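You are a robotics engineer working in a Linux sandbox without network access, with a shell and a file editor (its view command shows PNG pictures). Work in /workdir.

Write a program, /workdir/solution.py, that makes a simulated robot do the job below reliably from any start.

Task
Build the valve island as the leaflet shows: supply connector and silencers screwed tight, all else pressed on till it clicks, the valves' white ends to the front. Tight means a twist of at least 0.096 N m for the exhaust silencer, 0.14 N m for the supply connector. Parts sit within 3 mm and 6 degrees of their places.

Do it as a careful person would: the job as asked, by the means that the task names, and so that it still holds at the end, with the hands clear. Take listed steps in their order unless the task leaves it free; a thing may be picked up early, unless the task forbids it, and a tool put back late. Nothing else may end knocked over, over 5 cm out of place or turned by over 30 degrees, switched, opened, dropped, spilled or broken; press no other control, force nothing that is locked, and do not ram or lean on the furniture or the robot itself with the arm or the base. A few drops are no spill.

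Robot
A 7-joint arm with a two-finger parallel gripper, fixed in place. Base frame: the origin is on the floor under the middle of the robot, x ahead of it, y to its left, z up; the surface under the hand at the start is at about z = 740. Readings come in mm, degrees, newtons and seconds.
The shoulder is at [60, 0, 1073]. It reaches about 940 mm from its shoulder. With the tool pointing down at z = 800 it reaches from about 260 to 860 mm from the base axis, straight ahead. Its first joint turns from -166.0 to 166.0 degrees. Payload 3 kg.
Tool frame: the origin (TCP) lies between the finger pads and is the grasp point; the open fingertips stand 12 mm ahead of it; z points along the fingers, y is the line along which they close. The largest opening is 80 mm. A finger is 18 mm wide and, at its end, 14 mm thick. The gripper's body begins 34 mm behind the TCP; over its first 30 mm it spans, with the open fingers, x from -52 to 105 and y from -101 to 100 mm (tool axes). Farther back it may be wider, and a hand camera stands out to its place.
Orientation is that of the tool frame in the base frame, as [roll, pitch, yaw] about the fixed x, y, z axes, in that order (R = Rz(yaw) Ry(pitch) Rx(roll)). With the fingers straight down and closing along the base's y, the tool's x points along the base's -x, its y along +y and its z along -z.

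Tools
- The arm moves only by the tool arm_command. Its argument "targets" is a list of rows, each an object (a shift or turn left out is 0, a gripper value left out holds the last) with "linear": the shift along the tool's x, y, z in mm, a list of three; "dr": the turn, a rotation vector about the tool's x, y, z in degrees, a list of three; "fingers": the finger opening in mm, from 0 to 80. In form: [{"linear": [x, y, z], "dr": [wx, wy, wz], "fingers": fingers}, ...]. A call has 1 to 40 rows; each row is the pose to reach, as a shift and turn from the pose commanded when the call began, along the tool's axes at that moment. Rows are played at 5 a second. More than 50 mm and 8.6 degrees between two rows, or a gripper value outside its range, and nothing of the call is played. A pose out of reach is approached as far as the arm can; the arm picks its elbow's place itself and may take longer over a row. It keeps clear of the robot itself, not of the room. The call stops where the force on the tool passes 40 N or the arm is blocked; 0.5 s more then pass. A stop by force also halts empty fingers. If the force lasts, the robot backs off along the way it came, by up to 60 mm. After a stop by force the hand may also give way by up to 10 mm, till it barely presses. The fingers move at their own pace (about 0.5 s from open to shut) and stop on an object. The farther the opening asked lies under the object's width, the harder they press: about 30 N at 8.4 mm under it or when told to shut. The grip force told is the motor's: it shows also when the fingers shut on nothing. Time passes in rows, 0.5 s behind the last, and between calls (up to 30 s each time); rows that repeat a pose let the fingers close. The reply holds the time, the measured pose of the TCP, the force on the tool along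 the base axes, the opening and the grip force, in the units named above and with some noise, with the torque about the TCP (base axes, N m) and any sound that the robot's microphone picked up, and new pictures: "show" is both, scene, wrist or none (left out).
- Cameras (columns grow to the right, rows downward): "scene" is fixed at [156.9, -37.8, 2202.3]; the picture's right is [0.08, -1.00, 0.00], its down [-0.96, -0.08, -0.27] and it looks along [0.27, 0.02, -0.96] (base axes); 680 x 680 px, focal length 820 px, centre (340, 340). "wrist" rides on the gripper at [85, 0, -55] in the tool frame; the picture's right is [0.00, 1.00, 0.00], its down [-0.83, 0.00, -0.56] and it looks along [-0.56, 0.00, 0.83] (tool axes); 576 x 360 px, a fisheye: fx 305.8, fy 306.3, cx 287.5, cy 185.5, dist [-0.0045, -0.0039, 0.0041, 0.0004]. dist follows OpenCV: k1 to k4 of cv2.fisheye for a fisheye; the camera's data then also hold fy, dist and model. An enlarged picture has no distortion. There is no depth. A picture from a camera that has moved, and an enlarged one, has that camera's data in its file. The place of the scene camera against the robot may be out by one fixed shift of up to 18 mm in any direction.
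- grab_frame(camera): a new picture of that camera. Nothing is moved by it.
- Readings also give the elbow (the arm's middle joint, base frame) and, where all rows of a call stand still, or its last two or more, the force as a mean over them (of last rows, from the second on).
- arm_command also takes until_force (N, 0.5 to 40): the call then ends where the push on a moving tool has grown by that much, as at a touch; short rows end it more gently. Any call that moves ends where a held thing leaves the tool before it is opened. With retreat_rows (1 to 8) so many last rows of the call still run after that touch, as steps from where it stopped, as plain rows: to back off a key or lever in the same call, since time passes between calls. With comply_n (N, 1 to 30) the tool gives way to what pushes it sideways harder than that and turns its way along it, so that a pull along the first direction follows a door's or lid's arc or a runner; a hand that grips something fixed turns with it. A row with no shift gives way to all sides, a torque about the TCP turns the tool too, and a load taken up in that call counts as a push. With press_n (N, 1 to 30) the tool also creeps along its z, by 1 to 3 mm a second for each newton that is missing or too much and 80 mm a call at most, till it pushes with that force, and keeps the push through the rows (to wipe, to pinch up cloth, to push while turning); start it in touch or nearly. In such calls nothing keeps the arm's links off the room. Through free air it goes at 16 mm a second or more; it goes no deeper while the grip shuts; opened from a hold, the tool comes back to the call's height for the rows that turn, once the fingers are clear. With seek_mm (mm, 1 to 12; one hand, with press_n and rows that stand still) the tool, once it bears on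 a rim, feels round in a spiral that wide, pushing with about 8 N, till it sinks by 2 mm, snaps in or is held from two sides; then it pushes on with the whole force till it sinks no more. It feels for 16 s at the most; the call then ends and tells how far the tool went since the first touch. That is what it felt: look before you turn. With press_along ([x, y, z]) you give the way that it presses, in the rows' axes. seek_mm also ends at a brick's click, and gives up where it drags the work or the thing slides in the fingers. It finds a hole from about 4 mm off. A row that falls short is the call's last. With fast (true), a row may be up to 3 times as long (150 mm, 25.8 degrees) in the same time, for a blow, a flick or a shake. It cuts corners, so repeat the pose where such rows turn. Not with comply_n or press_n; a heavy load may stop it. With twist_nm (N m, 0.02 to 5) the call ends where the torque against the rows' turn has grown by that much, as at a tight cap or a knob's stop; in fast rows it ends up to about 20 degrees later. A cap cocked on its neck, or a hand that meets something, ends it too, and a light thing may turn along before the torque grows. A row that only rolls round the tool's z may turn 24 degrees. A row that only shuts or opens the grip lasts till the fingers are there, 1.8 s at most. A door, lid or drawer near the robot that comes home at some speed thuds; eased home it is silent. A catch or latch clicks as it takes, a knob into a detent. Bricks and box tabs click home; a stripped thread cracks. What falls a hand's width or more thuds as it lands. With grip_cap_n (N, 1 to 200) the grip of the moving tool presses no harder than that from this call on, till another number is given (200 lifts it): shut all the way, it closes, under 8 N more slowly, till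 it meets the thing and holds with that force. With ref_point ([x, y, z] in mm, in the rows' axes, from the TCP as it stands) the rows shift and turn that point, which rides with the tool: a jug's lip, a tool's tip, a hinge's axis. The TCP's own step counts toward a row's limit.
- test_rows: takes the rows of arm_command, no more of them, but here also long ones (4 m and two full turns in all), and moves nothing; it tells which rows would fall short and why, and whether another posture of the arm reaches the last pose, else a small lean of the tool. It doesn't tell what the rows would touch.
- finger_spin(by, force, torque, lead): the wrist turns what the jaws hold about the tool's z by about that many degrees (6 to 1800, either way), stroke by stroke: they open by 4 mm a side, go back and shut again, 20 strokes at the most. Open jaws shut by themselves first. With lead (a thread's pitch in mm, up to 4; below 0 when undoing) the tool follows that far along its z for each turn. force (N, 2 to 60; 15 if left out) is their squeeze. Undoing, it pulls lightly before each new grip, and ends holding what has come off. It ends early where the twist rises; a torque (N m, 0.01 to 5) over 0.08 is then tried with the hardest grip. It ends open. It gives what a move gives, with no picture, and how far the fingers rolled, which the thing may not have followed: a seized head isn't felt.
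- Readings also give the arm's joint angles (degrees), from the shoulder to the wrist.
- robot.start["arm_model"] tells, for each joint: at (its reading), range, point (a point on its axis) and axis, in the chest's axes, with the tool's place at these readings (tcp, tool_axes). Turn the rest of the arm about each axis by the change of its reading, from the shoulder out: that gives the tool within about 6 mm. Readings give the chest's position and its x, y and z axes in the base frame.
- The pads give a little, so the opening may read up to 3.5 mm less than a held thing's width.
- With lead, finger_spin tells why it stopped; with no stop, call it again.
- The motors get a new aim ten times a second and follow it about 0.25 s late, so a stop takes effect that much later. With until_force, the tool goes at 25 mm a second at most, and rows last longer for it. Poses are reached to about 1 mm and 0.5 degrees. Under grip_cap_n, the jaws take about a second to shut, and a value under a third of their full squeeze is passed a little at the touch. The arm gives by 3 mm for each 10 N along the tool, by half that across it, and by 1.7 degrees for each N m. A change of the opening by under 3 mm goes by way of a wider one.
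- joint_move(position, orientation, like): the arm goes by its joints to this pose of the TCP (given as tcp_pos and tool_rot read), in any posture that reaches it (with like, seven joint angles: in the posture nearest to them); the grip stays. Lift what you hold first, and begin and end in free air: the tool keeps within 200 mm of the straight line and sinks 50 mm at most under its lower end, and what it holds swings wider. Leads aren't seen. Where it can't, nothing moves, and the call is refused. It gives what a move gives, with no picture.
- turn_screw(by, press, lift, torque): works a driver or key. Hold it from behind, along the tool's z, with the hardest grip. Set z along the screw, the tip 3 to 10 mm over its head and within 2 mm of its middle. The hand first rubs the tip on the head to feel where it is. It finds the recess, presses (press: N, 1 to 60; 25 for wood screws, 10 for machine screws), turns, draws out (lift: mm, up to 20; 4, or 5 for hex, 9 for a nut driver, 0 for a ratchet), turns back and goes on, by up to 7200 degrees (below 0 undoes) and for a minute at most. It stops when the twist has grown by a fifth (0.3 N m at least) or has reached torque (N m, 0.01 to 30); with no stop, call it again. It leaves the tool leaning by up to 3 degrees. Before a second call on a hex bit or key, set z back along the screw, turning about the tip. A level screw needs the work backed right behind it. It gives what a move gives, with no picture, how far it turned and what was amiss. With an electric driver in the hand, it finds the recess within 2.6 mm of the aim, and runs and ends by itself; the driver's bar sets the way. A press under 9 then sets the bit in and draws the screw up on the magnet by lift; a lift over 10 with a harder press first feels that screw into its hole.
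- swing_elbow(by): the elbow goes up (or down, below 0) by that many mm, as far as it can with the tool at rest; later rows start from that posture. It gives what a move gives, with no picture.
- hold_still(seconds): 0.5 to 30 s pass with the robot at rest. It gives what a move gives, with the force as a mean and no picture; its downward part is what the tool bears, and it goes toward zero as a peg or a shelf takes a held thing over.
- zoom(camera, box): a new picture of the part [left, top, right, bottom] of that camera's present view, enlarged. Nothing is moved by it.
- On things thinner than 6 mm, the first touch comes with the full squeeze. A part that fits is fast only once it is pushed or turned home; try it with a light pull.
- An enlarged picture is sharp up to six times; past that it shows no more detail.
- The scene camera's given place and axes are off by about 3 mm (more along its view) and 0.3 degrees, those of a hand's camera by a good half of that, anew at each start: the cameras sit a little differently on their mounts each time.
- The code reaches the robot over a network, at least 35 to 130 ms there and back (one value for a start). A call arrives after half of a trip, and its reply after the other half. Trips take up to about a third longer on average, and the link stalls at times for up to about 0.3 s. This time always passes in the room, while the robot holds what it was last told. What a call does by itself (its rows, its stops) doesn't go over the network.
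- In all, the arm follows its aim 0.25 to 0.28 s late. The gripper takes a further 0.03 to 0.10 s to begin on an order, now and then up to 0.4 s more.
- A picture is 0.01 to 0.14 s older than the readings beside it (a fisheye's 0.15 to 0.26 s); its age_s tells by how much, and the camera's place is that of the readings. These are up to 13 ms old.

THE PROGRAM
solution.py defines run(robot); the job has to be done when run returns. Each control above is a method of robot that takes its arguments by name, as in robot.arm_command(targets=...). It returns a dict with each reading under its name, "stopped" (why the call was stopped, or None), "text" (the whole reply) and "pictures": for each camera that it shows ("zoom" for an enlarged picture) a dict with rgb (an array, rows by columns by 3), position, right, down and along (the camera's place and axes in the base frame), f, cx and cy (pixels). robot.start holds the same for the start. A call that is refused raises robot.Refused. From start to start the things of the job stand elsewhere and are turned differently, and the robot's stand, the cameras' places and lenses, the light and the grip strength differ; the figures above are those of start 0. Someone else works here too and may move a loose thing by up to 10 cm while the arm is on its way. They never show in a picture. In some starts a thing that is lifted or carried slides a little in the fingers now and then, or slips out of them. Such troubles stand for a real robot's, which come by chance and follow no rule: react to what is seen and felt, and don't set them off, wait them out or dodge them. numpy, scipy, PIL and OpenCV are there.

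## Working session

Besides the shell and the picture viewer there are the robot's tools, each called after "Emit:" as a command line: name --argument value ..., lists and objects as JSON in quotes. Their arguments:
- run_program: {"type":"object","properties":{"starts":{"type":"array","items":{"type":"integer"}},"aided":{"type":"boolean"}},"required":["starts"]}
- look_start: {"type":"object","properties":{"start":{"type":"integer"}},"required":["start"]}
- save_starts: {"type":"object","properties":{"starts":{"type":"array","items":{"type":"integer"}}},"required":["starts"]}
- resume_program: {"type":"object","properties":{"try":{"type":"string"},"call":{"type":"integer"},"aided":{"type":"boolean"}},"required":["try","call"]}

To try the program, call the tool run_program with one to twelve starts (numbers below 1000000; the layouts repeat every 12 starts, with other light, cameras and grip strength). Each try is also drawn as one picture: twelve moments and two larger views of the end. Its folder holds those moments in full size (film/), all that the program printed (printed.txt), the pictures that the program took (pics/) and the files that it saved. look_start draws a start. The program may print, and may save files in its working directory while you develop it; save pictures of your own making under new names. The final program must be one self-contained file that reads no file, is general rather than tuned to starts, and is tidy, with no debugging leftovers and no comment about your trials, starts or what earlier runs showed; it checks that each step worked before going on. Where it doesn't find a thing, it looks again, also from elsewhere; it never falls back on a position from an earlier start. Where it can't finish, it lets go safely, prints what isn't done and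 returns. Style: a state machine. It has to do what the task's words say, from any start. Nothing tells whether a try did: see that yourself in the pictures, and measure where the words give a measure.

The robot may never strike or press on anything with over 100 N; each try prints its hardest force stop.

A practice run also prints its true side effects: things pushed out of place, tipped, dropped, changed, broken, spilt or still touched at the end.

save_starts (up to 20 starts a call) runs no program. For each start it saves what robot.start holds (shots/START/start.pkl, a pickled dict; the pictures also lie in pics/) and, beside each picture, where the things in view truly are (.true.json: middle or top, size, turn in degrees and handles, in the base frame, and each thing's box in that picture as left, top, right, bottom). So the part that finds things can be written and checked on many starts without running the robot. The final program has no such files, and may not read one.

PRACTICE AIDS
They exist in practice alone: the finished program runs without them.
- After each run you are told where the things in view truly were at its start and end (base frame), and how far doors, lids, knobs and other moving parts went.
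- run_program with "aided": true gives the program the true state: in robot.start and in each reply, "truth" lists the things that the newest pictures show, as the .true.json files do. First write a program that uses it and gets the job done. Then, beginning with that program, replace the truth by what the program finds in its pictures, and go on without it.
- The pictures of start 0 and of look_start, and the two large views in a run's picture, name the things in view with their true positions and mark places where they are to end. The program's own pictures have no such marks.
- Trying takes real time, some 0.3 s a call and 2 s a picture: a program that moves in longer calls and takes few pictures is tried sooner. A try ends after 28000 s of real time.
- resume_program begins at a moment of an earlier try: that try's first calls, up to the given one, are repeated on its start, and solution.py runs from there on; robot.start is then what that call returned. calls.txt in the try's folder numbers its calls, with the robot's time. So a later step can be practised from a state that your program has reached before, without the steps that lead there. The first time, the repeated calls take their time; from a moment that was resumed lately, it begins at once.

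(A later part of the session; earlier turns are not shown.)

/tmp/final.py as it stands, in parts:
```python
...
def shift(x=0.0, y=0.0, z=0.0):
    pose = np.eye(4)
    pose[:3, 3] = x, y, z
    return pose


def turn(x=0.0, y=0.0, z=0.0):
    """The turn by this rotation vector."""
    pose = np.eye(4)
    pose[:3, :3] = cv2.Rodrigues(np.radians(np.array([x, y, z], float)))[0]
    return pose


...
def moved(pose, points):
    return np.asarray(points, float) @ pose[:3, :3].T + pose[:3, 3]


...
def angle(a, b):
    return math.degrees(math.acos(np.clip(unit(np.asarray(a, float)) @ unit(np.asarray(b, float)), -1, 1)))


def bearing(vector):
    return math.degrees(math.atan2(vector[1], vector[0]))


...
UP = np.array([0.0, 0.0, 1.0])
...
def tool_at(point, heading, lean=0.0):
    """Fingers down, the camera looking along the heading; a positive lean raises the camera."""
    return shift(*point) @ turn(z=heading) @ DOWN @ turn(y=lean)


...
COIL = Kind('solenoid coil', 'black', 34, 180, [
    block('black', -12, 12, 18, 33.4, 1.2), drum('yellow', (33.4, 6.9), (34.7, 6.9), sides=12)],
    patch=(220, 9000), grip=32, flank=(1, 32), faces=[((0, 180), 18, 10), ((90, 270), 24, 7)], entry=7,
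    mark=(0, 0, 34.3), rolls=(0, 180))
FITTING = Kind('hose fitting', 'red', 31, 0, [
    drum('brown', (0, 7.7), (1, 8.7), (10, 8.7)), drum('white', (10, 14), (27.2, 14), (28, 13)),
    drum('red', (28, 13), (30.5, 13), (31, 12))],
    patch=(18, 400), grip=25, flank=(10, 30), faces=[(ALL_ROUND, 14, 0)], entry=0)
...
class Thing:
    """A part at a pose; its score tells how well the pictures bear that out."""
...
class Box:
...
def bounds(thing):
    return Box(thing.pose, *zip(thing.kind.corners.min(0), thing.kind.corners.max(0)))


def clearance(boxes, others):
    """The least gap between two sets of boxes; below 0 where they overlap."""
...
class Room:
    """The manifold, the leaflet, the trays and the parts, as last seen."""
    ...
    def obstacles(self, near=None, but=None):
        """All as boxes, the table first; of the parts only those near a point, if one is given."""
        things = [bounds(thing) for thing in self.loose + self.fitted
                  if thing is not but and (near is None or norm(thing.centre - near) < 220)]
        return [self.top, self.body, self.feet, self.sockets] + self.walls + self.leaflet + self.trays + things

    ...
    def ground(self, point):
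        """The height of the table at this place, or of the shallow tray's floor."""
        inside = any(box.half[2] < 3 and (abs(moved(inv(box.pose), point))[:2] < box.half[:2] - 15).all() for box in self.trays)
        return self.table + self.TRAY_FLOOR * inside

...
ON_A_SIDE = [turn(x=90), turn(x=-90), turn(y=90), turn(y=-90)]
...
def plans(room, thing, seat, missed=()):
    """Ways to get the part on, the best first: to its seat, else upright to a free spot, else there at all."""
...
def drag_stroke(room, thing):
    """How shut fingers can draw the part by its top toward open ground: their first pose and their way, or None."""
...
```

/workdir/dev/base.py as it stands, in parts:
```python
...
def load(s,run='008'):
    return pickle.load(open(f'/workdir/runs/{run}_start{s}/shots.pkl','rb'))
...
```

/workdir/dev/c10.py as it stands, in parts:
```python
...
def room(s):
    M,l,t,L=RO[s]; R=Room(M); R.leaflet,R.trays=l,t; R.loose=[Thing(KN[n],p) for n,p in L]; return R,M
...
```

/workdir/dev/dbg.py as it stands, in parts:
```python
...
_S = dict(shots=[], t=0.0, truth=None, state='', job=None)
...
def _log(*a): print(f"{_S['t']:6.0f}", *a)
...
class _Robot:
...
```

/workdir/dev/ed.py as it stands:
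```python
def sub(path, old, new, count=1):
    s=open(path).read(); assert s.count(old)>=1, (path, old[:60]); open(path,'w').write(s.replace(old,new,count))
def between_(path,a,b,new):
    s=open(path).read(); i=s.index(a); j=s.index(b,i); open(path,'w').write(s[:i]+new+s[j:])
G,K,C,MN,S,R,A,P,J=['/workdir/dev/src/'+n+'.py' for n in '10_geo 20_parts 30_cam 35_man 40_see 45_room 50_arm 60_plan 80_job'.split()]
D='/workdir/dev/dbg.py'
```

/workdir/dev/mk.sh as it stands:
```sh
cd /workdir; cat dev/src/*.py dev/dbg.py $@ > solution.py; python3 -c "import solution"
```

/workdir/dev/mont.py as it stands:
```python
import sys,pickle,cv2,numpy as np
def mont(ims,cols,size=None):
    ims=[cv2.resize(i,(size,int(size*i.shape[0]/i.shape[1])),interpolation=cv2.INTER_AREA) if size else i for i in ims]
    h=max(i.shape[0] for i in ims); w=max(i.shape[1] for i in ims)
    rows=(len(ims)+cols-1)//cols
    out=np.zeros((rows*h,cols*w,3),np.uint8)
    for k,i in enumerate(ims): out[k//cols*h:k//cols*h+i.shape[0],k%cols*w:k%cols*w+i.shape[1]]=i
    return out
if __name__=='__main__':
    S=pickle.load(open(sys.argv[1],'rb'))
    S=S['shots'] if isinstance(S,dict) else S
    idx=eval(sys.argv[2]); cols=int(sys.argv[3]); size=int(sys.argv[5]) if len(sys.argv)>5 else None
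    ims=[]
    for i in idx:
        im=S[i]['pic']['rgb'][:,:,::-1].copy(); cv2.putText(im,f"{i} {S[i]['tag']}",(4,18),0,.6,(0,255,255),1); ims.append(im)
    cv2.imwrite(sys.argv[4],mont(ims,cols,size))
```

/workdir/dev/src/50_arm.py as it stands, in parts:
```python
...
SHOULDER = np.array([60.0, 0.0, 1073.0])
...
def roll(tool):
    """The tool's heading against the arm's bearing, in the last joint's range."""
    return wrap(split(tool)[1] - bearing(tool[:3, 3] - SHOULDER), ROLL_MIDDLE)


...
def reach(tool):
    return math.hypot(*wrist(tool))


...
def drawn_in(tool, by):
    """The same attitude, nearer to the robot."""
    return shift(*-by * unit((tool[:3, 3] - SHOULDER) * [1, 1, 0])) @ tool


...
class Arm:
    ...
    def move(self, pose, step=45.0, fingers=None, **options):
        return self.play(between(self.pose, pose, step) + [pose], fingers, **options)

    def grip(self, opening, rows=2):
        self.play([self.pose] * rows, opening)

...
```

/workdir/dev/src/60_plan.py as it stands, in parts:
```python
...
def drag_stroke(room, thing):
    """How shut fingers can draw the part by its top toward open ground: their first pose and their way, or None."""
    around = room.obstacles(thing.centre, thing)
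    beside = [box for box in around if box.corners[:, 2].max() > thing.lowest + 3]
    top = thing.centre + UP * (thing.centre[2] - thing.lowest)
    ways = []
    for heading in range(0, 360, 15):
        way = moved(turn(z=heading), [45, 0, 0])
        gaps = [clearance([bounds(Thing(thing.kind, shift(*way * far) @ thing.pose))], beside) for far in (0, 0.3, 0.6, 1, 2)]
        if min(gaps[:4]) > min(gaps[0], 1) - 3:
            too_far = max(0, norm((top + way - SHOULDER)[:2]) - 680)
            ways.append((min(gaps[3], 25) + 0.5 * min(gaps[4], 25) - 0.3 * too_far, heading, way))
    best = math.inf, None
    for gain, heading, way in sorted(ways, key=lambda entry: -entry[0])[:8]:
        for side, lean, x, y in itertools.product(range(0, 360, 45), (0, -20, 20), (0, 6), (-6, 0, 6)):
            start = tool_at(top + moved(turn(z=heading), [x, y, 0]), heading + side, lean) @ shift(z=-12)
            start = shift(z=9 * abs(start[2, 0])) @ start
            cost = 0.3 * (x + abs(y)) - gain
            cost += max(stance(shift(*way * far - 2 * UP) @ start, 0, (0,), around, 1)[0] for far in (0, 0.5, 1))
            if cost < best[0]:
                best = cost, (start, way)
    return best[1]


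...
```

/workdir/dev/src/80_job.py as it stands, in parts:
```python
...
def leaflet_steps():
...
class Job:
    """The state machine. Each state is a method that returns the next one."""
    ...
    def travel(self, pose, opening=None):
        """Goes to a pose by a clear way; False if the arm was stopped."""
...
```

```bash
cd /workdir; cat dev/c10.py; cat dev/st.py; sed -n 205,240p dev/src/40_see.py
```

```text
exec(open('/workdir/dev/base.py').read())
if not os.path.exists('dev/rooms.pkl'):
    out={}
    for s in range(12,24):
        V,M,D=views(s); V=V[5:13]
        tab=np.median(np.concatenate([v.rgb[100:300].reshape(-1,3) for v in V[:4]]),0)
        for v in V: v.develop(tab)
        R=Room(M); R.find_leaflet(V); R.find_trays(V); L=R.find_parts(V)
        out[s]=(M,R.leaflet,R.trays,[(t.kind.name,t.pose) for t in L])
    pickle.dump(out,open('dev/rooms.pkl','wb'))
RO=pickle.load(open('dev/rooms.pkl','rb')); KN={k.name:k for k in KINDS}
def room(s):
    M,l,t,L=RO[s]; R=Room(M); R.leaflet,R.trays=l,t; R.loose=[Thing(KN[n],p) for n,p in L]; return R,M
if __name__=='__main__':
  for s in eval(sys.argv[1]):
    R,M=room(s); out=[]
    for st in leaflet_steps():
        seat=M@shift(*st.foot); th=min((t for t in R.loose if t.kind is st.kind),key=lambda t:norm(t.centre-seat[:3,3]))
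        p=next(plans(R,th,seat),None)
        if p is None:
            H=[(g.cost,g.hold,g.width) for g in grips(th,True)]; ob=R.obstacles(th.centre,th)
            rows=sorted(((round(clearance(hand(th.pose@h,w+7),ob),1),round(reach(th.pose@h)),round(roll(th.pose@h)),w,round(angle((th.pose@h)[:3,2],-UP))) for c,h,w in H if reach(th.pose@h)<725),reverse=True)
            print(s,st.kind.name,moved(inv(M),th.centre).round(),'r',round(norm((th.centre-SHOULDER)[:2])),'yaw',round(wrap(bearing(th.pose[:3,0])-bearing(th.centre-SHOULDER))),'tilt',round(th.tilt),len(H),rows[:5],len(R.free_spots(th)))
        elif not p.seated or p.cost>12: out.append(f"{st.kind.name[:4]}:{'D' if p.seated else 'R'} c{p.cost:.0f} l{angle(p.grip.hold[:3,2],-UP):.0f} w{p.grip.width}/{p.grip.opening}/{p.release} at{p.grip.hold[:3,3].round()} k{p.grip.skew:.0f} s{angle((th.pose@p.grip.hold)[:3,2],-UP):.0f} r{reach(th.pose@p.grip.hold):.0f}")
        R.loose.remove(th); R.fitted.append(Thing(st.kind,seat))
    if len(sys.argv)>2: print(s,' | '.join(out))
import sys,re,glob
for d in sorted(glob.glob(f'/workdir/runs/{sys.argv[1]}_start*')):
    out=[];cur=None
    for l in open(d+'/printed.txt'):
        m=re.search(r'next_step -> (\w+).*=== (\w+) (\w+) (.*) try (\d+)',l)
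        if m:
            nm=m[3][:4] if m[3]!='valve' else m[2][:3]
            cur=nm+m[4][-1]
            if m[1]=='feel_top': out.append('^'+cur)
            else: out.append('\n  '+cur if m[5]!='1' else '\n  '+cur)
            continue
        m=re.search(r'choose_grip -> pick.*seated (\w+) w (\S+) open \S+ rel (\S+) at \[(.*)\] lean (\d+)',l)
        if m: out.append(f"[{'' if m[1]=='True' else 'RELAY '}w{m[2]} r{m[3][:4]} {m[4].replace(' ','')} l{m[5]}]")
        if '| pop' in l or 'pop |' in l or 'pop,' in l: out.append('POP'+l.split()[0])
        if 'DROP' in l: out.append('DROP'+l.split()[0])
        if 'failed:' in l: out.append('FAULT '+l.strip()[:120])
        if 'choose_grip -> ' in l and '-> pick' not in l: out.append('noplan')
        if 'inspect ->' in l and 'N' in l.split()[-1]: out.append('\n  INSPECT '+l.split()[-1])
        if 'SLID' in l: out.append('SLID'+l.split()[0])
        if 'seek_mm' in l: out.append('seek'+('+' if 'snap' in l else '-'))
        if 'done False' in l: out.append('NOTSEEN')
        m=re.search(r' (recover|let_go|search|unscrew|survey|drag|give_up) ->',l)
        if m: out.append(m[1]+l.split()[0])
        if out and out[-1].startswith('^') and '| snap' in l: out[-1]+='!'
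    txt=' '.join(out).split('\n')
    keep=[t.strip() for t in txt if re.search(sys.argv[2] if len(sys.argv)>2 else r'FAULT|INSP|noplan|POP|SLID|seek|NOT|recov|let_go|search|unscr|RELAY|\^',t)]
    print(d.split('/')[-1]); print('   '+'\n   '.join(keep))

def right_way_up(views, thing):
    """Of the poses with the part's outline, the one that its mark bears out best, else the most upright."""
    def evidence(twin):
        contrast = mark_contrast(views, twin)
        return (0 if contrast is None else 1 if contrast > MARKED else -1) - twin.tilt / 360

    return max(thing.twins, key=evidence) if thing.kind.mark else thing


def pad_frame(tool):
    """The tool's frame, turned about the line of the pads till its z points as far up as it can."""
    up = unit(UP - tool[:3, 1] * tool[2, 1])
    frame = tool.copy()
    frame[:3, :3] = np.column_stack([np.cross(tool[:3, 1], up), tool[:3, 1], up])
    return frame


def way_out(tool):
    """Upward, along the pads."""
    return pad_frame(tool)[:3, 2]


def slide_of(view, thing):
    """How far a held part has slid down between the pads, and how well its outline then meets the picture's edges."""
    slides = np.arange(-1, 20, 0.5)
    edges = np.concatenate([edges for _, edges in outline(thing.kind, moved(inv(thing.pose), view.eye))])
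    points = moved(thing.pose, edges[:, 0]) - slides[:, None, None] * way_out(view.tool)
    pixels = view.project(points)
    across = unit(view.project(points + 0.1 * edges[:, 1] @ thing.pose[:3, :3].T) - pixels)[..., ::-1] * [1, -1]
    log = cv2.GaussianBlur(np.log(view.level + 0.05), (0, 0), 1.0)
    levels = [sample(log, pixels + step * across) for step in (-3.5, -1.5, 0.5, -0.5, 1.5, 3.5)]
    rise = np.max([norm(after - before, axis=-1) for before, after in zip(levels[:3], levels[3:])], 0)
    weights = sample(view.clear, pixels) * across[..., 1] ** 2
    fits = (weights * rise / (rise + 0.15)).sum(1) / (weights.sum(1) + 2) + 0.03 * (abs(slides) <= 1)
    return slides[fits.argmax()], fits.max()
```

```bash
cd /workdir; cp -r dev/src dev/src_bak4; cat > dev/mc.py <<'E'
__name__='x'
exec(open('/workdir/dev/c10.py').read())
import random,multiprocessing as mp
def one(i):
    rnd=random.Random(i); s=12+i%12; R,M=room(s)
    steps=leaflet_steps(); k=rnd.randrange(16)
    for st in steps[:k+1]:
        seat=M@shift(*st.foot); th=min((t for t in R.loose if t.kind is st.kind),key=lambda t:norm(t.centre-seat[:3,3])); R.loose.remove(th)
        if st is not steps[k]: R.fitted.append(Thing(st.kind,seat))
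    for _ in range(100):
        t=rnd.choice([0,0,rnd.random()]); p=th.centre*(1-t)+seat[:3,3]*t+np.array([rnd.gauss(0,45),rnd.gauss(0,45),0])
        rest=turn(z=rnd.uniform(0,360))@rnd.choice(ON_A_SIDE); T=Thing(st.kind,rest); T.pose=shift(*(p-T.centre)[:2],R.ground(p)-T.lowest)@rest
        if clearance([bounds(Thing(st.kind,shift(z=.3)@T.pose))],R.obstacles()[1:])>0: break
    R.loose.append(T); t0=time.time(); n=0
    while n<4:
        if next(plans(R,T,seat),None): break
        d=drag_stroke(R,T)
        if not d: n=-1-n; break
        n+=1; T.pose=shift(*d[1])@T.pose
    return n,s,st.kind.name,moved(inv(M),p).round().tolist()[:2],round(norm((p-SHOULDER)[:2])),round(time.time()-t0,1)
import pickle
N=int(sys.argv[1])
def work(a): return [one(i) for i in range(a,N,os.cpu_count())]
pids=[]
for a in range(os.cpu_count()):
    pid=os.fork()
    if not pid: pickle.dump(work(a),open(f'/tmp/mc{a}.pkl','wb')); os._exit(0)
    pids.append(pid)
for p in pids: os.waitpid(p,0)
res=sum((pickle.load(open(f'/tmp/mc{a}.pkl','rb')) for a in range(os.cpu_count())),[])
import collections; print(collections.Counter(r[0] for r in res))
for r in sorted(res,key=lambda r:r[4]):
    if r[0]<0 or r[0]>1: print(r)
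E
nproc; export OMP_NUM_THREADS=1 OPENBLAS_NUM_THREADS=1; time timeout 500 python3 dev/mc.py 400
```

```text
2
real	8m20.014s
user	0m0.426s
sys	0m0.059s
```

```bash
cd /workdir; pkill -f dev/mc.py; sleep 1; ps aux | grep mc.py | head -3
python3 - <<'E'
exec(open('/workdir/dev/ed.py').read())
sub(P,"""        for side, lean, x, y in itertools.product(range(0, 360, 45), (0, -20, 20), (0, 6), (-6, 0, 6)):
            start = tool_at(top + moved(turn(z=heading), [x, y, 0]), heading + side, lean) @ shift(z=-12)
            start = shift(z=9 * abs(start[2, 0])) @ start
""","""        for side, lean, x, y in itertools.product(range(0, 360, 45), (0, -20, 20, 45), (0, 6), (-6, 0, 6)):
            start = tool_at(top + moved(turn(z=heading), [x, y, 0]), heading + side, lean) @ shift(9 * np.sign(lean), 0, -12)
""")
E
cat > dev/t115b.py <<'E'
exec(open('/workdir/dev/base.py').read())
M,lp,lh,tr,pose=pickle.load(open('/workdir/dev/r115.pkl','rb'))
def B(p,h): return Box(p,*zip(-h,h))
room=Room(M); room.leaflet=[B(lp,lh)]; room.trays=[B(*t) for t in tr]
seat=M@shift(40,-68,0)
for out in (0,10,20,30):
    th=Thing(COIL,pose); th.pose=drawn_in(th.pose,-out); room.loose=[th]
    for n in range(3):
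        t0=time.time(); p=next(plans(room,th,seat),None); t1=time.time()
        if p: print('  plan',round(p.cost),p.grip.width,round(t1-t0,1)); break
        d=drag_stroke(room,th); print(out,round(norm((th.centre-SHOULDER)[:2])),d and (round(reach(d[0])),round(roll(d[0])),round(angle(d[0][:3,2],-UP)),d[1].round()),round(time.time()-t1,1))
        if not d: break
        th.pose=shift(*d[1])@th.pose
E
timeout 200 python3 dev/t115b.py
```

```text
agent     2079  0.0  0.0   3616  2220 ?        R    13:05   0:00 grep mc.py
0 889 (707, 171, 45, array([ 12., -43.,   0.])) 0.7
  plan 22 34 1.9
10 899 None 0.7
20 909 None 0.7
30 919 None 0.7
```

```bash
cd /workdir; cat > dev/e20.py <<'E'

def run(robot):
    j = Job(_Robot(robot)); _S['job'] = j; arm = j.arm
    Job.PATIENCE, Job.TRIES = 900, 10
    j.inspect = lambda: None
    tg = j.tighten; seen = set(); ts = j.take_stock; once = []
    def tighten():
        r = tg(); first = j.step not in seen; seen.add(j.step)
        return j.unscrew if first else r
    def take_stock():
        r = ts()
        if not once:
            once.append(1)
            far = lambda t: norm((t.centre - SHOULDER)[:2])
            th = max((t for t in j.room.loose if t.kind in (COIL, FITTING)), key=far)
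            j.steps = [next(s for s in j.steps if s.kind is th.kind), j.steps[int(th.kind is COIL)]]
            h, r0 = bearing(th.centre - SHOULDER), far(th)
            at = lambda r, z: tool_at(moved(shift(60, 0, 740) @ turn(z=h), [r, 0, z]), h + 180, 45) @ shift(-9, 0, -12)
            j.travel(at(r0 - 25, 70), 0); arm.move(at(r0 - 25, 28), 10); arm.move(at(min(r0 + 10, 878), 28), 3, until_force=10)
            arm.move(at(r0 - 10, 15), 5, until_force=10); arm.move(at(866, 15), 3, until_force=10); arm.move(at(840, 70), 10)
            _log('PUSHED', th.kind.name, r0)
            th.pose = drawn_in(th.pose, r0 - 884)
            ns = j.next_step
            def next_step():
                for t in j.room.loose:
                    if t.kind is th.kind and not hasattr(j, 'mine') and far(t) < 850: t.failures = 50
                j.mine = 1
                return ns()
            j.next_step = next_step
            return next_step
        return r
    j.tighten, j.take_stock = tighten, take_stock
    try: j.run()
    finally: print('\n' * 3 + ' ' * 2400 + 'end')
E
sh dev/mk.sh dev/e20.py
```

```text
(no output)
```

Emit:
run_program --starts '[115,2,12]' --aided true

```text
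start 115: the program ran to its end; ended at 739 s after 311 calls; force stops 0; side effects: none; picture: runs/030_start115/film.png
truly, at the start (base frame, mm): double valve middle [237.0, 685.0, 764.0], turned -48.0 degrees; single valve middle [209.0, 717.0, 761.0], turned 132.0 degrees; blanking cover middle [334.0, 673.0, 754.0], turned -162.0 degrees; single valve middle [402.0, 400.0, 756.0], turned -31.0 degrees; double valve middle [266.0, 654.0, 764.0], turned 132.0 degrees; solenoid coil middle [330.0, 827.0, 757.0], turned 69.0 degrees; hose fitting middle [825.0, 78.0, 755.0], turned 19.0 degrees; solenoid coil middle [171.0, 489.0, 757.0], turned -134.0 degrees; hose fitting middle [437.0, 440.0, 755.0], turned 51.0 degrees; solenoid coil middle [482.0, 642.0, 757.0], turned 107.0 degrees; hose fitting middle [790.0, 258.0, 755.0], turned -174.0 degrees; solenoid coil middle [242.0, 488.0, 757.0], turned 150.0 degrees; hose fitting middle [683.0, 448.0, 755.0], turned 163.0 degrees; exhaust silencer middle [658.0, 262.0, 771.0], turned -47.0 degrees; exhaust silencer middle [699.0, 218.0, 771.0], turned -47.0 degrees; supply connector middle [787.0, 55.0, 752.0], turned -176.0 degrees
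truly, at the end (base frame, mm): double valve middle [237.0, 685.0, 764.0], turned -48.0 degrees; single valve middle [209.0, 717.0, 761.0], turned 132.0 degrees; blanking cover middle [334.0, 673.0, 754.0], turned -162.0 degrees; single valve middle [402.0, 400.0, 756.0], turned -31.0 degrees; double valve middle [266.0, 654.0, 764.0], turned 132.0 degrees; solenoid coil middle [508.0, 519.0, 787.0], turned 136.0 degrees; hose fitting middle [825.0, 78.0, 755.0], turned 19.0 degrees; solenoid coil middle [171.0, 489.0, 757.0], turned -134.0 degrees; hose fitting middle [437.0, 440.0, 755.0], turned 51.0 degrees; hose fitting middle [790.0, 258.0, 755.0], turned -174.0 degrees; solenoid coil middle [242.0, 488.0, 757.0], turned 150.0 degrees; hose fitting middle [683.0, 448.0, 755.0], turned 163.0 degrees; exhaust silencer middle [635.0, 378.0, 788.0], turned -10.0 degrees; exhaust silencer middle [699.0, 218.0, 771.0], turned -47.0 degrees; supply connector middle [787.0, 55.0, 752.0], turned -176.0 degrees; fittings tray middle [680.0, 200.0, 749.0], turned -47.0 degrees
 
   739 search -> next_step (0.8s #85) 
Not done: exhaust silencer on the rear exhaust port



                                                                                                                                                                                                                                                                                                                                                                                                                                                                                                                                                                                                                                                                                                                                                                                                                                                                                                                                                                                                                                                                                                                                                                                                                                                           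                                                                                                                                                                                                                                                                                                                                                                                                                                                                                                                                                                                                                                                                                                                                                                                                                                                                                                                                                                                                                                                                                                                                                                                                                                     end

start 2: the program ran to its end; ended at 711 s after 221 calls; force stops 0; side effects: none; picture: runs/030_start2/film.png
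truly, at the start (base frame, mm): double valve middle [226.0, 767.0, 764.0], turned 168.0 degrees; single valve middle [60.0, 772.0, 756.0], turned -81.0 degrees; blanking cover middle [387.0, 633.0, 749.0], turned -35.0 degrees; single valve middle [301.0, 680.0, 761.0], turned -47.0 degrees; double valve middle [273.0, 711.0, 764.0], turned 133.0 degrees; solenoid coil middle [149.0, 704.0, 757.0], turned 133.0 degrees; hose fitting middle [572.0, 211.0, 755.0], turned 98.0 degrees; solenoid coil middle [218.0, 608.0, 757.0], turned -55.0 degrees; hose fitting middle [785.0, 339.0, 755.0], turned -100.0 degrees; solenoid coil middle [510.0, 578.0, 757.0], turned -28.0 degrees; hose fitting middle [668.0, 435.0, 755.0], turned -164.0 degrees; solenoid coil middle [414.0, 364.0, 757.0], turned 142.0 degrees; hose fitting middle [849.0, 257.0, 755.0], turned 56.0 degrees; exhaust silencer middle [672.0, 336.0, 771.0], turned -45.0 degrees; exhaust silencer middle [715.0, 293.0, 771.0], turned -45.0 degrees; supply connector middle [757.0, 251.0, 768.0], turned -45.0 degrees
truly, at the end (base frame, mm): double valve middle [226.0, 767.0, 764.0], turned 168.0 degrees; single valve middle [60.0, 772.0, 756.0], turned -81.0 degrees; blanking cover middle [387.0, 633.0, 749.0], turned -35.0 degrees; single valve middle [301.0, 680.0, 761.0], turned -47.0 degrees; double valve middle [273.0, 711.0, 764.0], turned 133.0 degrees; solenoid coil middle [149.0, 704.0, 757.0], turned 133.0 degrees; solenoid coil middle [218.0, 608.0, 757.0], turned -55.0 degrees; hose fitting middle [785.0, 339.0, 755.0], turned -100.0 degrees; hose fitting middle [668.0, 435.0, 755.0], turned -164.0 degrees; solenoid coil middle [414.0, 364.0, 757.0], turned 142.0 degrees; hose fitting middle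 [415.0, 497.0, 776.0], turned 101.0 degrees; exhaust silencer middle [673.0, 336.0, 771.0], turned -44.0 degrees; exhaust silencer middle [716.0, 295.0, 771.0], turned -44.0 degrees; supply connector middle [406.0, 564.0, 780.0], turned -6.0 degrees; valve tray middle [297.0, 733.0, 744.0], turned -47.0 degrees; leaflet middle [666.0, 710.0, 873.0], turned -36.0 degrees
step (0.1s #57) done True err[-0.2, 0.1, 0.3] dyaw 0.0 tilt 0.0/0
The valve island is built.



                                                                                                                                                                                                                                                                                                                                                                                                                                                                                                                                                                                                                                                                                                                                                                                                                                                                                                                                                                                                                                                                                                                                                                                                                                                                                                                                                                                                                                                                                                                                                                                                                                                                                                                                                                                                                                                                                                                                                                                                          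                                                                                                                                                                                                                                                                                                                                                                                                                                                                                      end

start 12: the program ran to its end; ended at 651 s after 179 calls; force stops 0; side effects: none; picture: runs/030_start12/film.png
truly, at the start (base frame, mm): double valve middle [569.0, 340.0, 764.0], turned -90.0 degrees; single valve middle [569.0, 382.0, 761.0], turned 90.0 degrees; blanking cover middle [635.0, 501.0, 749.0], turned -101.0 degrees; single valve middle [569.0, 256.0, 761.0], turned -90.0 degrees; double valve middle [569.0, 298.0, 764.0], turned 90.0 degrees; solenoid coil middle [790.0, 355.0, 757.0], turned -60.0 degrees; hose fitting middle [735.0, -387.0, 755.0], turned 63.0 degrees; solenoid coil middle [514.0, 96.0, 757.0], turned 28.0 degrees; hose fitting middle [706.0, -323.0, 755.0], turned -131.0 degrees; solenoid coil middle [477.0, 160.0, 757.0], turned -6.0 degrees; hose fitting middle [736.0, -262.0, 755.0], turned -33.0 degrees; solenoid coil middle [484.0, -84.0, 757.0], turned -1.0 degrees; hose fitting middle [686.0, -31.0, 755.0], turned 142.0 degrees; exhaust silencer middle [555.0, -221.0, 771.0], turned -70.0 degrees; exhaust silencer middle [576.0, -277.0, 771.0], turned -70.0 degrees; supply connector middle [611.0, -485.0, 760.0], turned -3.0 degrees
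truly, at the end (base frame, mm): double valve middle [569.0, 340.0, 764.0], turned -90.0 degrees; single valve middle [569.0, 382.0, 761.0], turned 90.0 degrees; blanking cover middle [635.0, 501.0, 749.0], turned -101.0 degrees; single valve middle [568.0, 271.0, 754.0], turned 93.0 degrees; double valve middle [569.0, 299.0, 764.0], turned 92.0 degrees; solenoid coil middle [626.0, 58.0, 787.0], turned 90.0 degrees; hose fitting middle [735.0, -387.0, 755.0], turned 63.0 degrees; solenoid coil middle [514.0, 96.0, 757.0], turned 28.0 degrees; hose fitting middle [706.0, -323.0, 755.0], turned -131.0 degrees; solenoid coil middle [477.0, 160.0, 757.0], turned -6.0 degrees; hose fitting middle [736.0, -262.0, 755.0], turned -33.0 degrees; solenoid coil middle [484.0, -84.0, 757.0], turned -1.0 degrees; hose fitting middle [686.0, -31.0, 755.0], turned 142.0 degrees; exhaust silencer middle [616.0, -132.0, 784.0], turned 119.0 degrees; exhaust silencer middle [576.0, -277.0, 771.0], turned -70.0 degrees; supply connector middle [611.0, -485.0, 760.0], turned -3.0 degrees
tep (0.1s #43) done True err[0.3, -0.1, -0.2] dyaw 0.0 tilt 0.0/0
The valve island is built.



                                                                                                                                                                                                                                                                                                                                                                                                                                                                                                                                                                                                                                                                                                                                                                                                                                                                                                                                                                                                                                                                                                                                                                                                                                                              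                                                                                                                                                                                                                                                                                                                                                                                                                                                                                                                                                                                                                                                                                                                                                                                                                                                                                                                                                                                                                                                                                                                                                                                                                                  end
```

```bash
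cd /workdir; for s in 115; do echo "#### $s"; grep -v "^ *$" runs/030_start$s/printed.txt | sed -n 6,200p | grep -v "sink ->\|line_up\|follow_slide\|feel_hold\|carry ->" | sed 's/the force on the tool changed by as much as was asked; the commanded pose now lies on the r/FORCE/' | cut -c1-230 | head -90; done
```

```text
#### 115
    50 take_stock -> next_step (17.6s #14) doub0.95 doub0.79 sing0.81 sing0.72 blan0.95 exha0.82 exha0.84 sole0.79 sole0.87 sole1.00 sole0.98 supp0.65 hose0.69 hose0.74 hose0.61 hose0.60 n=16
    87 PUSHED solenoid coil 868.5626404305234
    87 next_step -> examine (0.0s #14) === solenoid coil station 1 try 1 J[64.0, 63.0, 3.0, 74.0, -56.0, -3.0, -131.0]
    97 examine -> read_mark (0.3s #16) [147.1, 416.5, -13.0] tilt 0 s0.87 err[0.0, -1.3, 0.3] dyaw -6.0 tilt 0.0/0 loose 16
    97 choose_grip -> next_step (0.4s #16) 
    97 next_step -> examine (0.0s #16) === solenoid coil station 1 try 2 J[77.0, 54.0, -7.0, 68.0, 7.0, 48.0, -3.0]
   101 examine -> read_mark (0.3s #18) [148.0, 417.7, -13.0] tilt 0 s1.04 err[-0.2, 0.2, 0.3] dyaw 1.1 tilt 0.0/0 loose 16
   101 read_mark -> choose_grip (0.0s #18) tilt 0 err[-0.2, 0.2, 0.3] dyaw 1.1 tilt 0.0/0
   101 choose_grip -> drag (0.4s #18) 
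   114    > arm_ {'until_force': 3} | stopped in row 8: FORCEo |  | p [336.3, 841.6, 788.9] F [-0.4, 0.0, 0.7] T [-0.02, 0.03, 0.01] gap 0.0  
   119 drag -> next_step (0.8s #18) 
   119 next_step -> examine (0.0s #18) === solenoid coil station 1 try 3 J[55.0, 69.0, 17.0, 66.0, -42.0, 3.0, -159.0]
   129 examine -> read_mark (0.3s #20) [137.3, 375.5, -13.0] tilt 0 s1.00 err[0.1, -0.3, 0.3] dyaw -1.3 tilt 0.0/0 loose 16
   129 read_mark -> choose_grip (0.0s #20) tilt 0 err[0.1, -0.3, 0.3] dyaw -1.3 tilt 0.0/0
   129    short: row 7, 8, 9, 10 (row 7: the arm is stretched; short by 8.0 mm and 203.0 degrees; another p
   129    short: row 7, 8, 9, 10 (row 7: the arm is stretched; short by 8.0 mm and 203.0 degrees; another p
   129    short: row 7, 8, 9, 10 (row 7: the arm is stretched; short by 8.0 mm and 206.0 degrees; another p
   129    short: row 7, 8, 9, 10 (row 7: the arm is stretched; short by 8.0 mm and 206.0 degrees; another p
   129    short: row 7, 8, 9, 10 (row 7: the arm is stretched; short by 7.0 mm and 200.0 degrees; another p
   129    short: row 7, 8, 9, 10 (row 7: the arm is stretched; short by 7.0 mm and 200.0 degrees; another p
   129 choose_grip -> pick (0.1s #20) cost 18.3 seated True w 24 open 31.0 rel 36 at [0.0, 0.0, 38.0] lean 30 roll 2/86 reach 698/603
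   140 pick -> carry (0.1s #22) 
   152    > arm_ {'until_force': 12} | stopped in row 10: FORCE |  | p [508.0, 519.2, 812.4] F [-0.2, -1.1, 0.4] T [-0.01, -0.03, -0.01] gap 23.5  
   155    > arm_ {'press_n': 18, 'seek_mm': 3} | stopped in row 2: it sank and bears again, or is held from two sides; the commanded pose is now the measured o | snap | p [507.9, 518.7, 807.8] F [-0.2, 0.7, 0.9] T [0.04, -0.01, 0.
   155 feel_in ->  (0.0s #23) off [-0.37, -0.63, 0.02] rot [0.0, 0.1, 0.2] F [-2.2, -2.0, 8.6] gap 23.5
   159 press -> confirm (0.1s #23) 
   160 confirm -> next_step (0.1s #24) done True err[-0.5, 0.4, 0.3] dyaw -1.0 tilt 0.0/0
   160 next_step -> examine (0.0s #24) === exhaust silencer the rear exhaust port try 1 J[25.0, 44.0, 23.0, 94.0, 19.0, 48.0, -107.0]
   168 examine -> choose_grip (0.9s #26) [-35.6, -220.2, -0.3] tilt 0 s0.74 err[-0.3, 0.2, -1.0] dyaw 0.0 tilt 0.0/0 loose 15
   168 choose_grip -> pick (0.6s #26) cost 0.1 seated True w 18 open 34.0 rel 30 at [0.0, 0.0, 34.0] lean 0 roll 19/12 reach 571/604
   179 pick -> carry (0.1s #28) 
   189    > arm_ {'until_force': 5} | stopped in row 8: FORCEo |  | p [635.6, 378.7, 800.5] F [-0.6, -0.3, 0.6] T [0.02, 0.04, 0.01] gap 17.4  
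   215    > fing {'by': 360, 'force': 15, 'torque': 0.14, 'lead': 1.5} |  |  | p [635.0, 377.5, 799.3] F [-0.4, 0.0, 0.0] T [0.02, 0.04, 0.02] gap 28.4 360.0 -10.7
   241    > fing {'by': 360, 'force': 15, 'torque': 0.14, 'lead': 1.5} |  |  | p [634.8, 377.4, 797.5] F [-0.3, -0.1, -0.4] T [0.01, -0.01, 0.0] gap 28.4 360.0 -7.3
   268    > fing {'by': 360, 'force': 15, 'torque': 0.14, 'lead': 1.5} |  |  | p [635.3, 378.0, 796.8] F [-0.7, 0.1, 0.6] T [0.02, 0.0, 0.02] gap 28.4 360.0 -5.3
   294    > fing {'by': 360, 'force': 15, 'torque': 0.14, 'lead': 1.5} |  |  | p [636.0, 378.0, 795.9] F [-0.4, -0.1, 0.6] T [0.01, 0.01, 0.01] gap 28.4 360.0 -4.5
   323    > fing {'by': 360, 'force': 15, 'torque': 0.14, 'lead': 1.5} | the twist at the wrist rose to the torque asked for |  | p [634.9, 376.9, 794.9] F [0.6, -0.1, 0.5] T [-0.02, -0.05, 0.02] gap 28.2 134.0 -30.3
   323 screw -> tighten (0.2s #29) 
   338    > fing {'by': 180, 'force': 60, 'torque': 0.17500000000000002, 'lead': 1.5} | the twist at the wrist rose to the torque asked for |  | p [635.5, 378.3, 784.8] F [-0.3, 0.7, 0.0] T [0.03, -0.02, 0.02] gap 29.4 12.0 -10.3
   341 tighten -> confirm (0.0s #29) 
   411    > fing {'by': -900, 'force': 60, 'torque': 0.42000000000000004, 'lead': -1.5} |  |  | p [635.1, 377.9, 799.9] F [1.1, -0.1, 0.3] T [-0.01, 0.0, 0.0] gap 28.2 -890.0 -190.4
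   469    > fing {'by': -900, 'force': 60, 'torque': 0.42000000000000004, 'lead': -1.5} | it has come off its thread and is still held |  | p [634.4, 377.4, 808.1] F [-0.3, 0.4, -1.3] T [0.03, -0.03, -0.01] gap 17.0 -720.0 -190.6
   471    > arm_ {'until_force': 3} | stopped in row 6: FORCEo |  | p [634.8, 377.2, 803.1] F [0.1, -0.5, -1.1] T [-0.03, 0.01, -0.02] gap 17.0  
   474 unscrew -> search (0.1s #29) 
   486 search -> next_step (1.4s #31) 
   486 next_step -> examine (0.0s #31) === exhaust silencer the rear exhaust port try 2 J[21.0, 34.0, 16.0, 87.0, -18.0, 72.0, -31.0]
   493 examine -> choose_grip (1.5s #33) [30.1, -121.8, 16.9] tilt 0 s0.75 err[-0.4, 0.2, -0.8] dyaw 0.0 tilt 0.0/0 loose 15
   493 choose_grip -> pick (0.6s #33) cost 0.1 seated True w 18 open 34.0 rel 30 at [0.0, 0.0, 34.0] lean 0 roll 14/12 reach 604/604
   504    > arm_ {'until_force': 15} | stopped in row 2: FORCEo |  | p [635.2, 378.0, 797.5] F [1.1, -0.3, -0.2] T [-0.02, 0.03, -0.01] gap 17.4  
   504 pick -> let_go (0.1s #35) 
   505    > arm_ {'until_force': 4} | stopped in row 3: FORCEo |  | p [635.2, 378.0, 797.5] F [0.5, -0.4, 0.3] T [-0.01, 0.02, -0.02] gap 17.4  
   508 let_go -> search (0.0s #35) 
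   515 search -> next_step (1.7s #37) 
   515 next_step -> examine (0.0s #37) === exhaust silencer the rear exhaust port try 3 J[21.0, 35.0, 16.0, 87.0, -19.0, 72.0, -30.0]
   521 examine -> choose_grip (0.9s #39) [29.7, -121.9, 17.0] tilt 0 s0.76 err[-0.6, -0.2, -0.7] dyaw 0.0 tilt 0.0/0 loose 15
   521 choose_grip -> pick (0.6s #39) cost 0.1 seated True w 18 open 34.0 rel 30 at [0.0, 0.0, 34.0] lean 0 roll 15/12 reach 603/604
   532    > arm_ {'until_force': 15} | stopped in row 2: FORCEo |  | p [634.7, 377.1, 799.3] F [3.0, -1.2, -0.5] T [-0.02, 0.06, -0.01] gap 17.2  
   532 pick -> let_go (0.1s #41) 
   533    > arm_ {'until_force': 4} | stopped in row 3: FORCEo |  | p [634.7, 377.1, 799.3] F [2.4, -1.6, 0.6] T [-0.01, 0.05, -0.06] gap 17.2  
   536 let_go -> search (0.0s #41) 
   542 search -> next_step (1.7s #43) 
   542 next_step -> examine (0.0s #43) === exhaust silencer the rear exhaust port try 4 J[21.0, 34.0, 16.0, 87.0, -19.0, 72.0, -30.0]
   550 examine -> choose_grip (0.8s #45) [30.1, -122.1, 17.1] tilt 0 s0.75 err[-0.1, 0.0, -0.6] dyaw 0.0 tilt 0.0/0 loose 15
   550 choose_grip -> pick (0.6s #45) cost 0.1 seated True w 18 open 34.0 rel 30 at [0.0, 0.0, 34.0] lean 0 roll 14/12 reach 604/604
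   560    > arm_ {'until_force': 15} | stopped in row 2: FORCEo |  | p [634.9, 377.6, 797.8] F [3.7, 1.8, 0.1] T [-0.01, -0.02, -0.02] gap 17.4  
   560 pick -> let_go (0.1s #47) 
   561    > arm_ {'until_force': 4} | stopped in row 2: FORCEo |  | p [635.0, 377.6, 797.8] F [-0.5, -0.7, -0.3] T [-0.01, 0.01, 0.01] gap 17.4  
   564 let_go -> search (0.0s #47) 
   571 search -> next_step (2.2s #49) 
   571 next_step -> examine (0.0s #49) === exhaust silencer the rear exhaust port try 5 J[21.0, 35.0, 16.0, 86.0, -18.0, 72.0, -31.0]
   579 examine -> choose_grip (1.4s #51) [30.8, -121.7, 18.8] tilt 0 s0.68 err[0.1, 0.7, 1.1] dyaw 0.0 tilt 0.0/0 loose 15
   579 choose_grip -> pick (0.6s #51) cost 0.2 seated True w 18 open 34.0 rel 30 at [0.0, 0.0, 34.0] lean 0 roll 13/12 reach 604/604
   590    > arm_ {'until_force': 15} | stopped in row 2: FORCEo |  | p [635.3, 377.9, 799.3] F [-0.2, 0.3, -0.7] T [0.02, 0.04, 0.01] gap 17.4  
   590 pick -> let_go (0.1s #53) 
   591    > arm_ {'until_force': 4} | stopped in row 2: FORCEo |  | p [635.3, 377.9, 799.3] F [-0.7, -0.2, -0.6] T [0.01, 0.02, -0.01] gap 17.4  
   594 let_go -> search (0.0s #53) 
   600 search -> next_step (1.4s #55) 
   600 next_step -> examine (0.0s #55) === exhaust silencer the rear exhaust port try 6 J[21.0, 35.0, 16.0, 87.0, -19.0, 72.0, -30.0]
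   608 examine -> choose_grip (0.8s #57) [30.9, -121.7, 14.8] tilt 0 s0.70 err[0.1, 0.8, -2.9] dyaw 0.0 tilt 0.0/0 loose 15
   608 choose_grip -> pick (0.6s #57) cost 0.1 seated True w 18 open 34.0 rel 30 at [0.0, 0.0, 34.0] lean 0 roll 25/12 reach 605/604
   618    > arm_ {'until_force': 15} | stopped in row 2: FORCEo |  | p [636.1, 379.3, 796.9] F [0.6, -0.5, -0.5] T [0.0, -0.01, 0.01] gap 17.1  
   618 pick -> let_go (0.1s #59) 
   619    > arm_ {'until_force': 4} | stopped in row 3: FORCEo |  | p [636.1, 379.3, 796.9] F [0.0, -0.9, -0.4] T [0.0, 0.01, -0.02] gap 17.1  
   622 let_go -> search (0.0s #59) 
   629 search -> next_step (0.9s #61) 
   629 next_step -> examine (0.0s #61) === exhaust silencer the rear exhaust port try 7 J[21.0, 35.0, 17.0, 86.0, -19.0, 72.0, -30.0]
   635 examine -> choose_grip (0.8s #63) [30.1, -122.0, 16.9] tilt 0 s0.75 err[-0.2, 0.0, -0.8] dyaw 0.0 tilt 0.0/0 loose 15
   635 choose_grip -> pick (0.6s #63) cost 0.1 seated True w 18 open 34.0 rel 30 at [0.0, 0.0, 34.0] lean 0 roll 15/12 reach 604/604
   646    > arm_ {'until_force': 15} | stopped in row 2: FORCEo |  | p [635.1, 377.7, 797.9] F [0.1, -0.3, 0.8] T [0.01, 0.06, -0.03] gap 17.2  
   646 pick -> let_go (0.2s #65) 
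```

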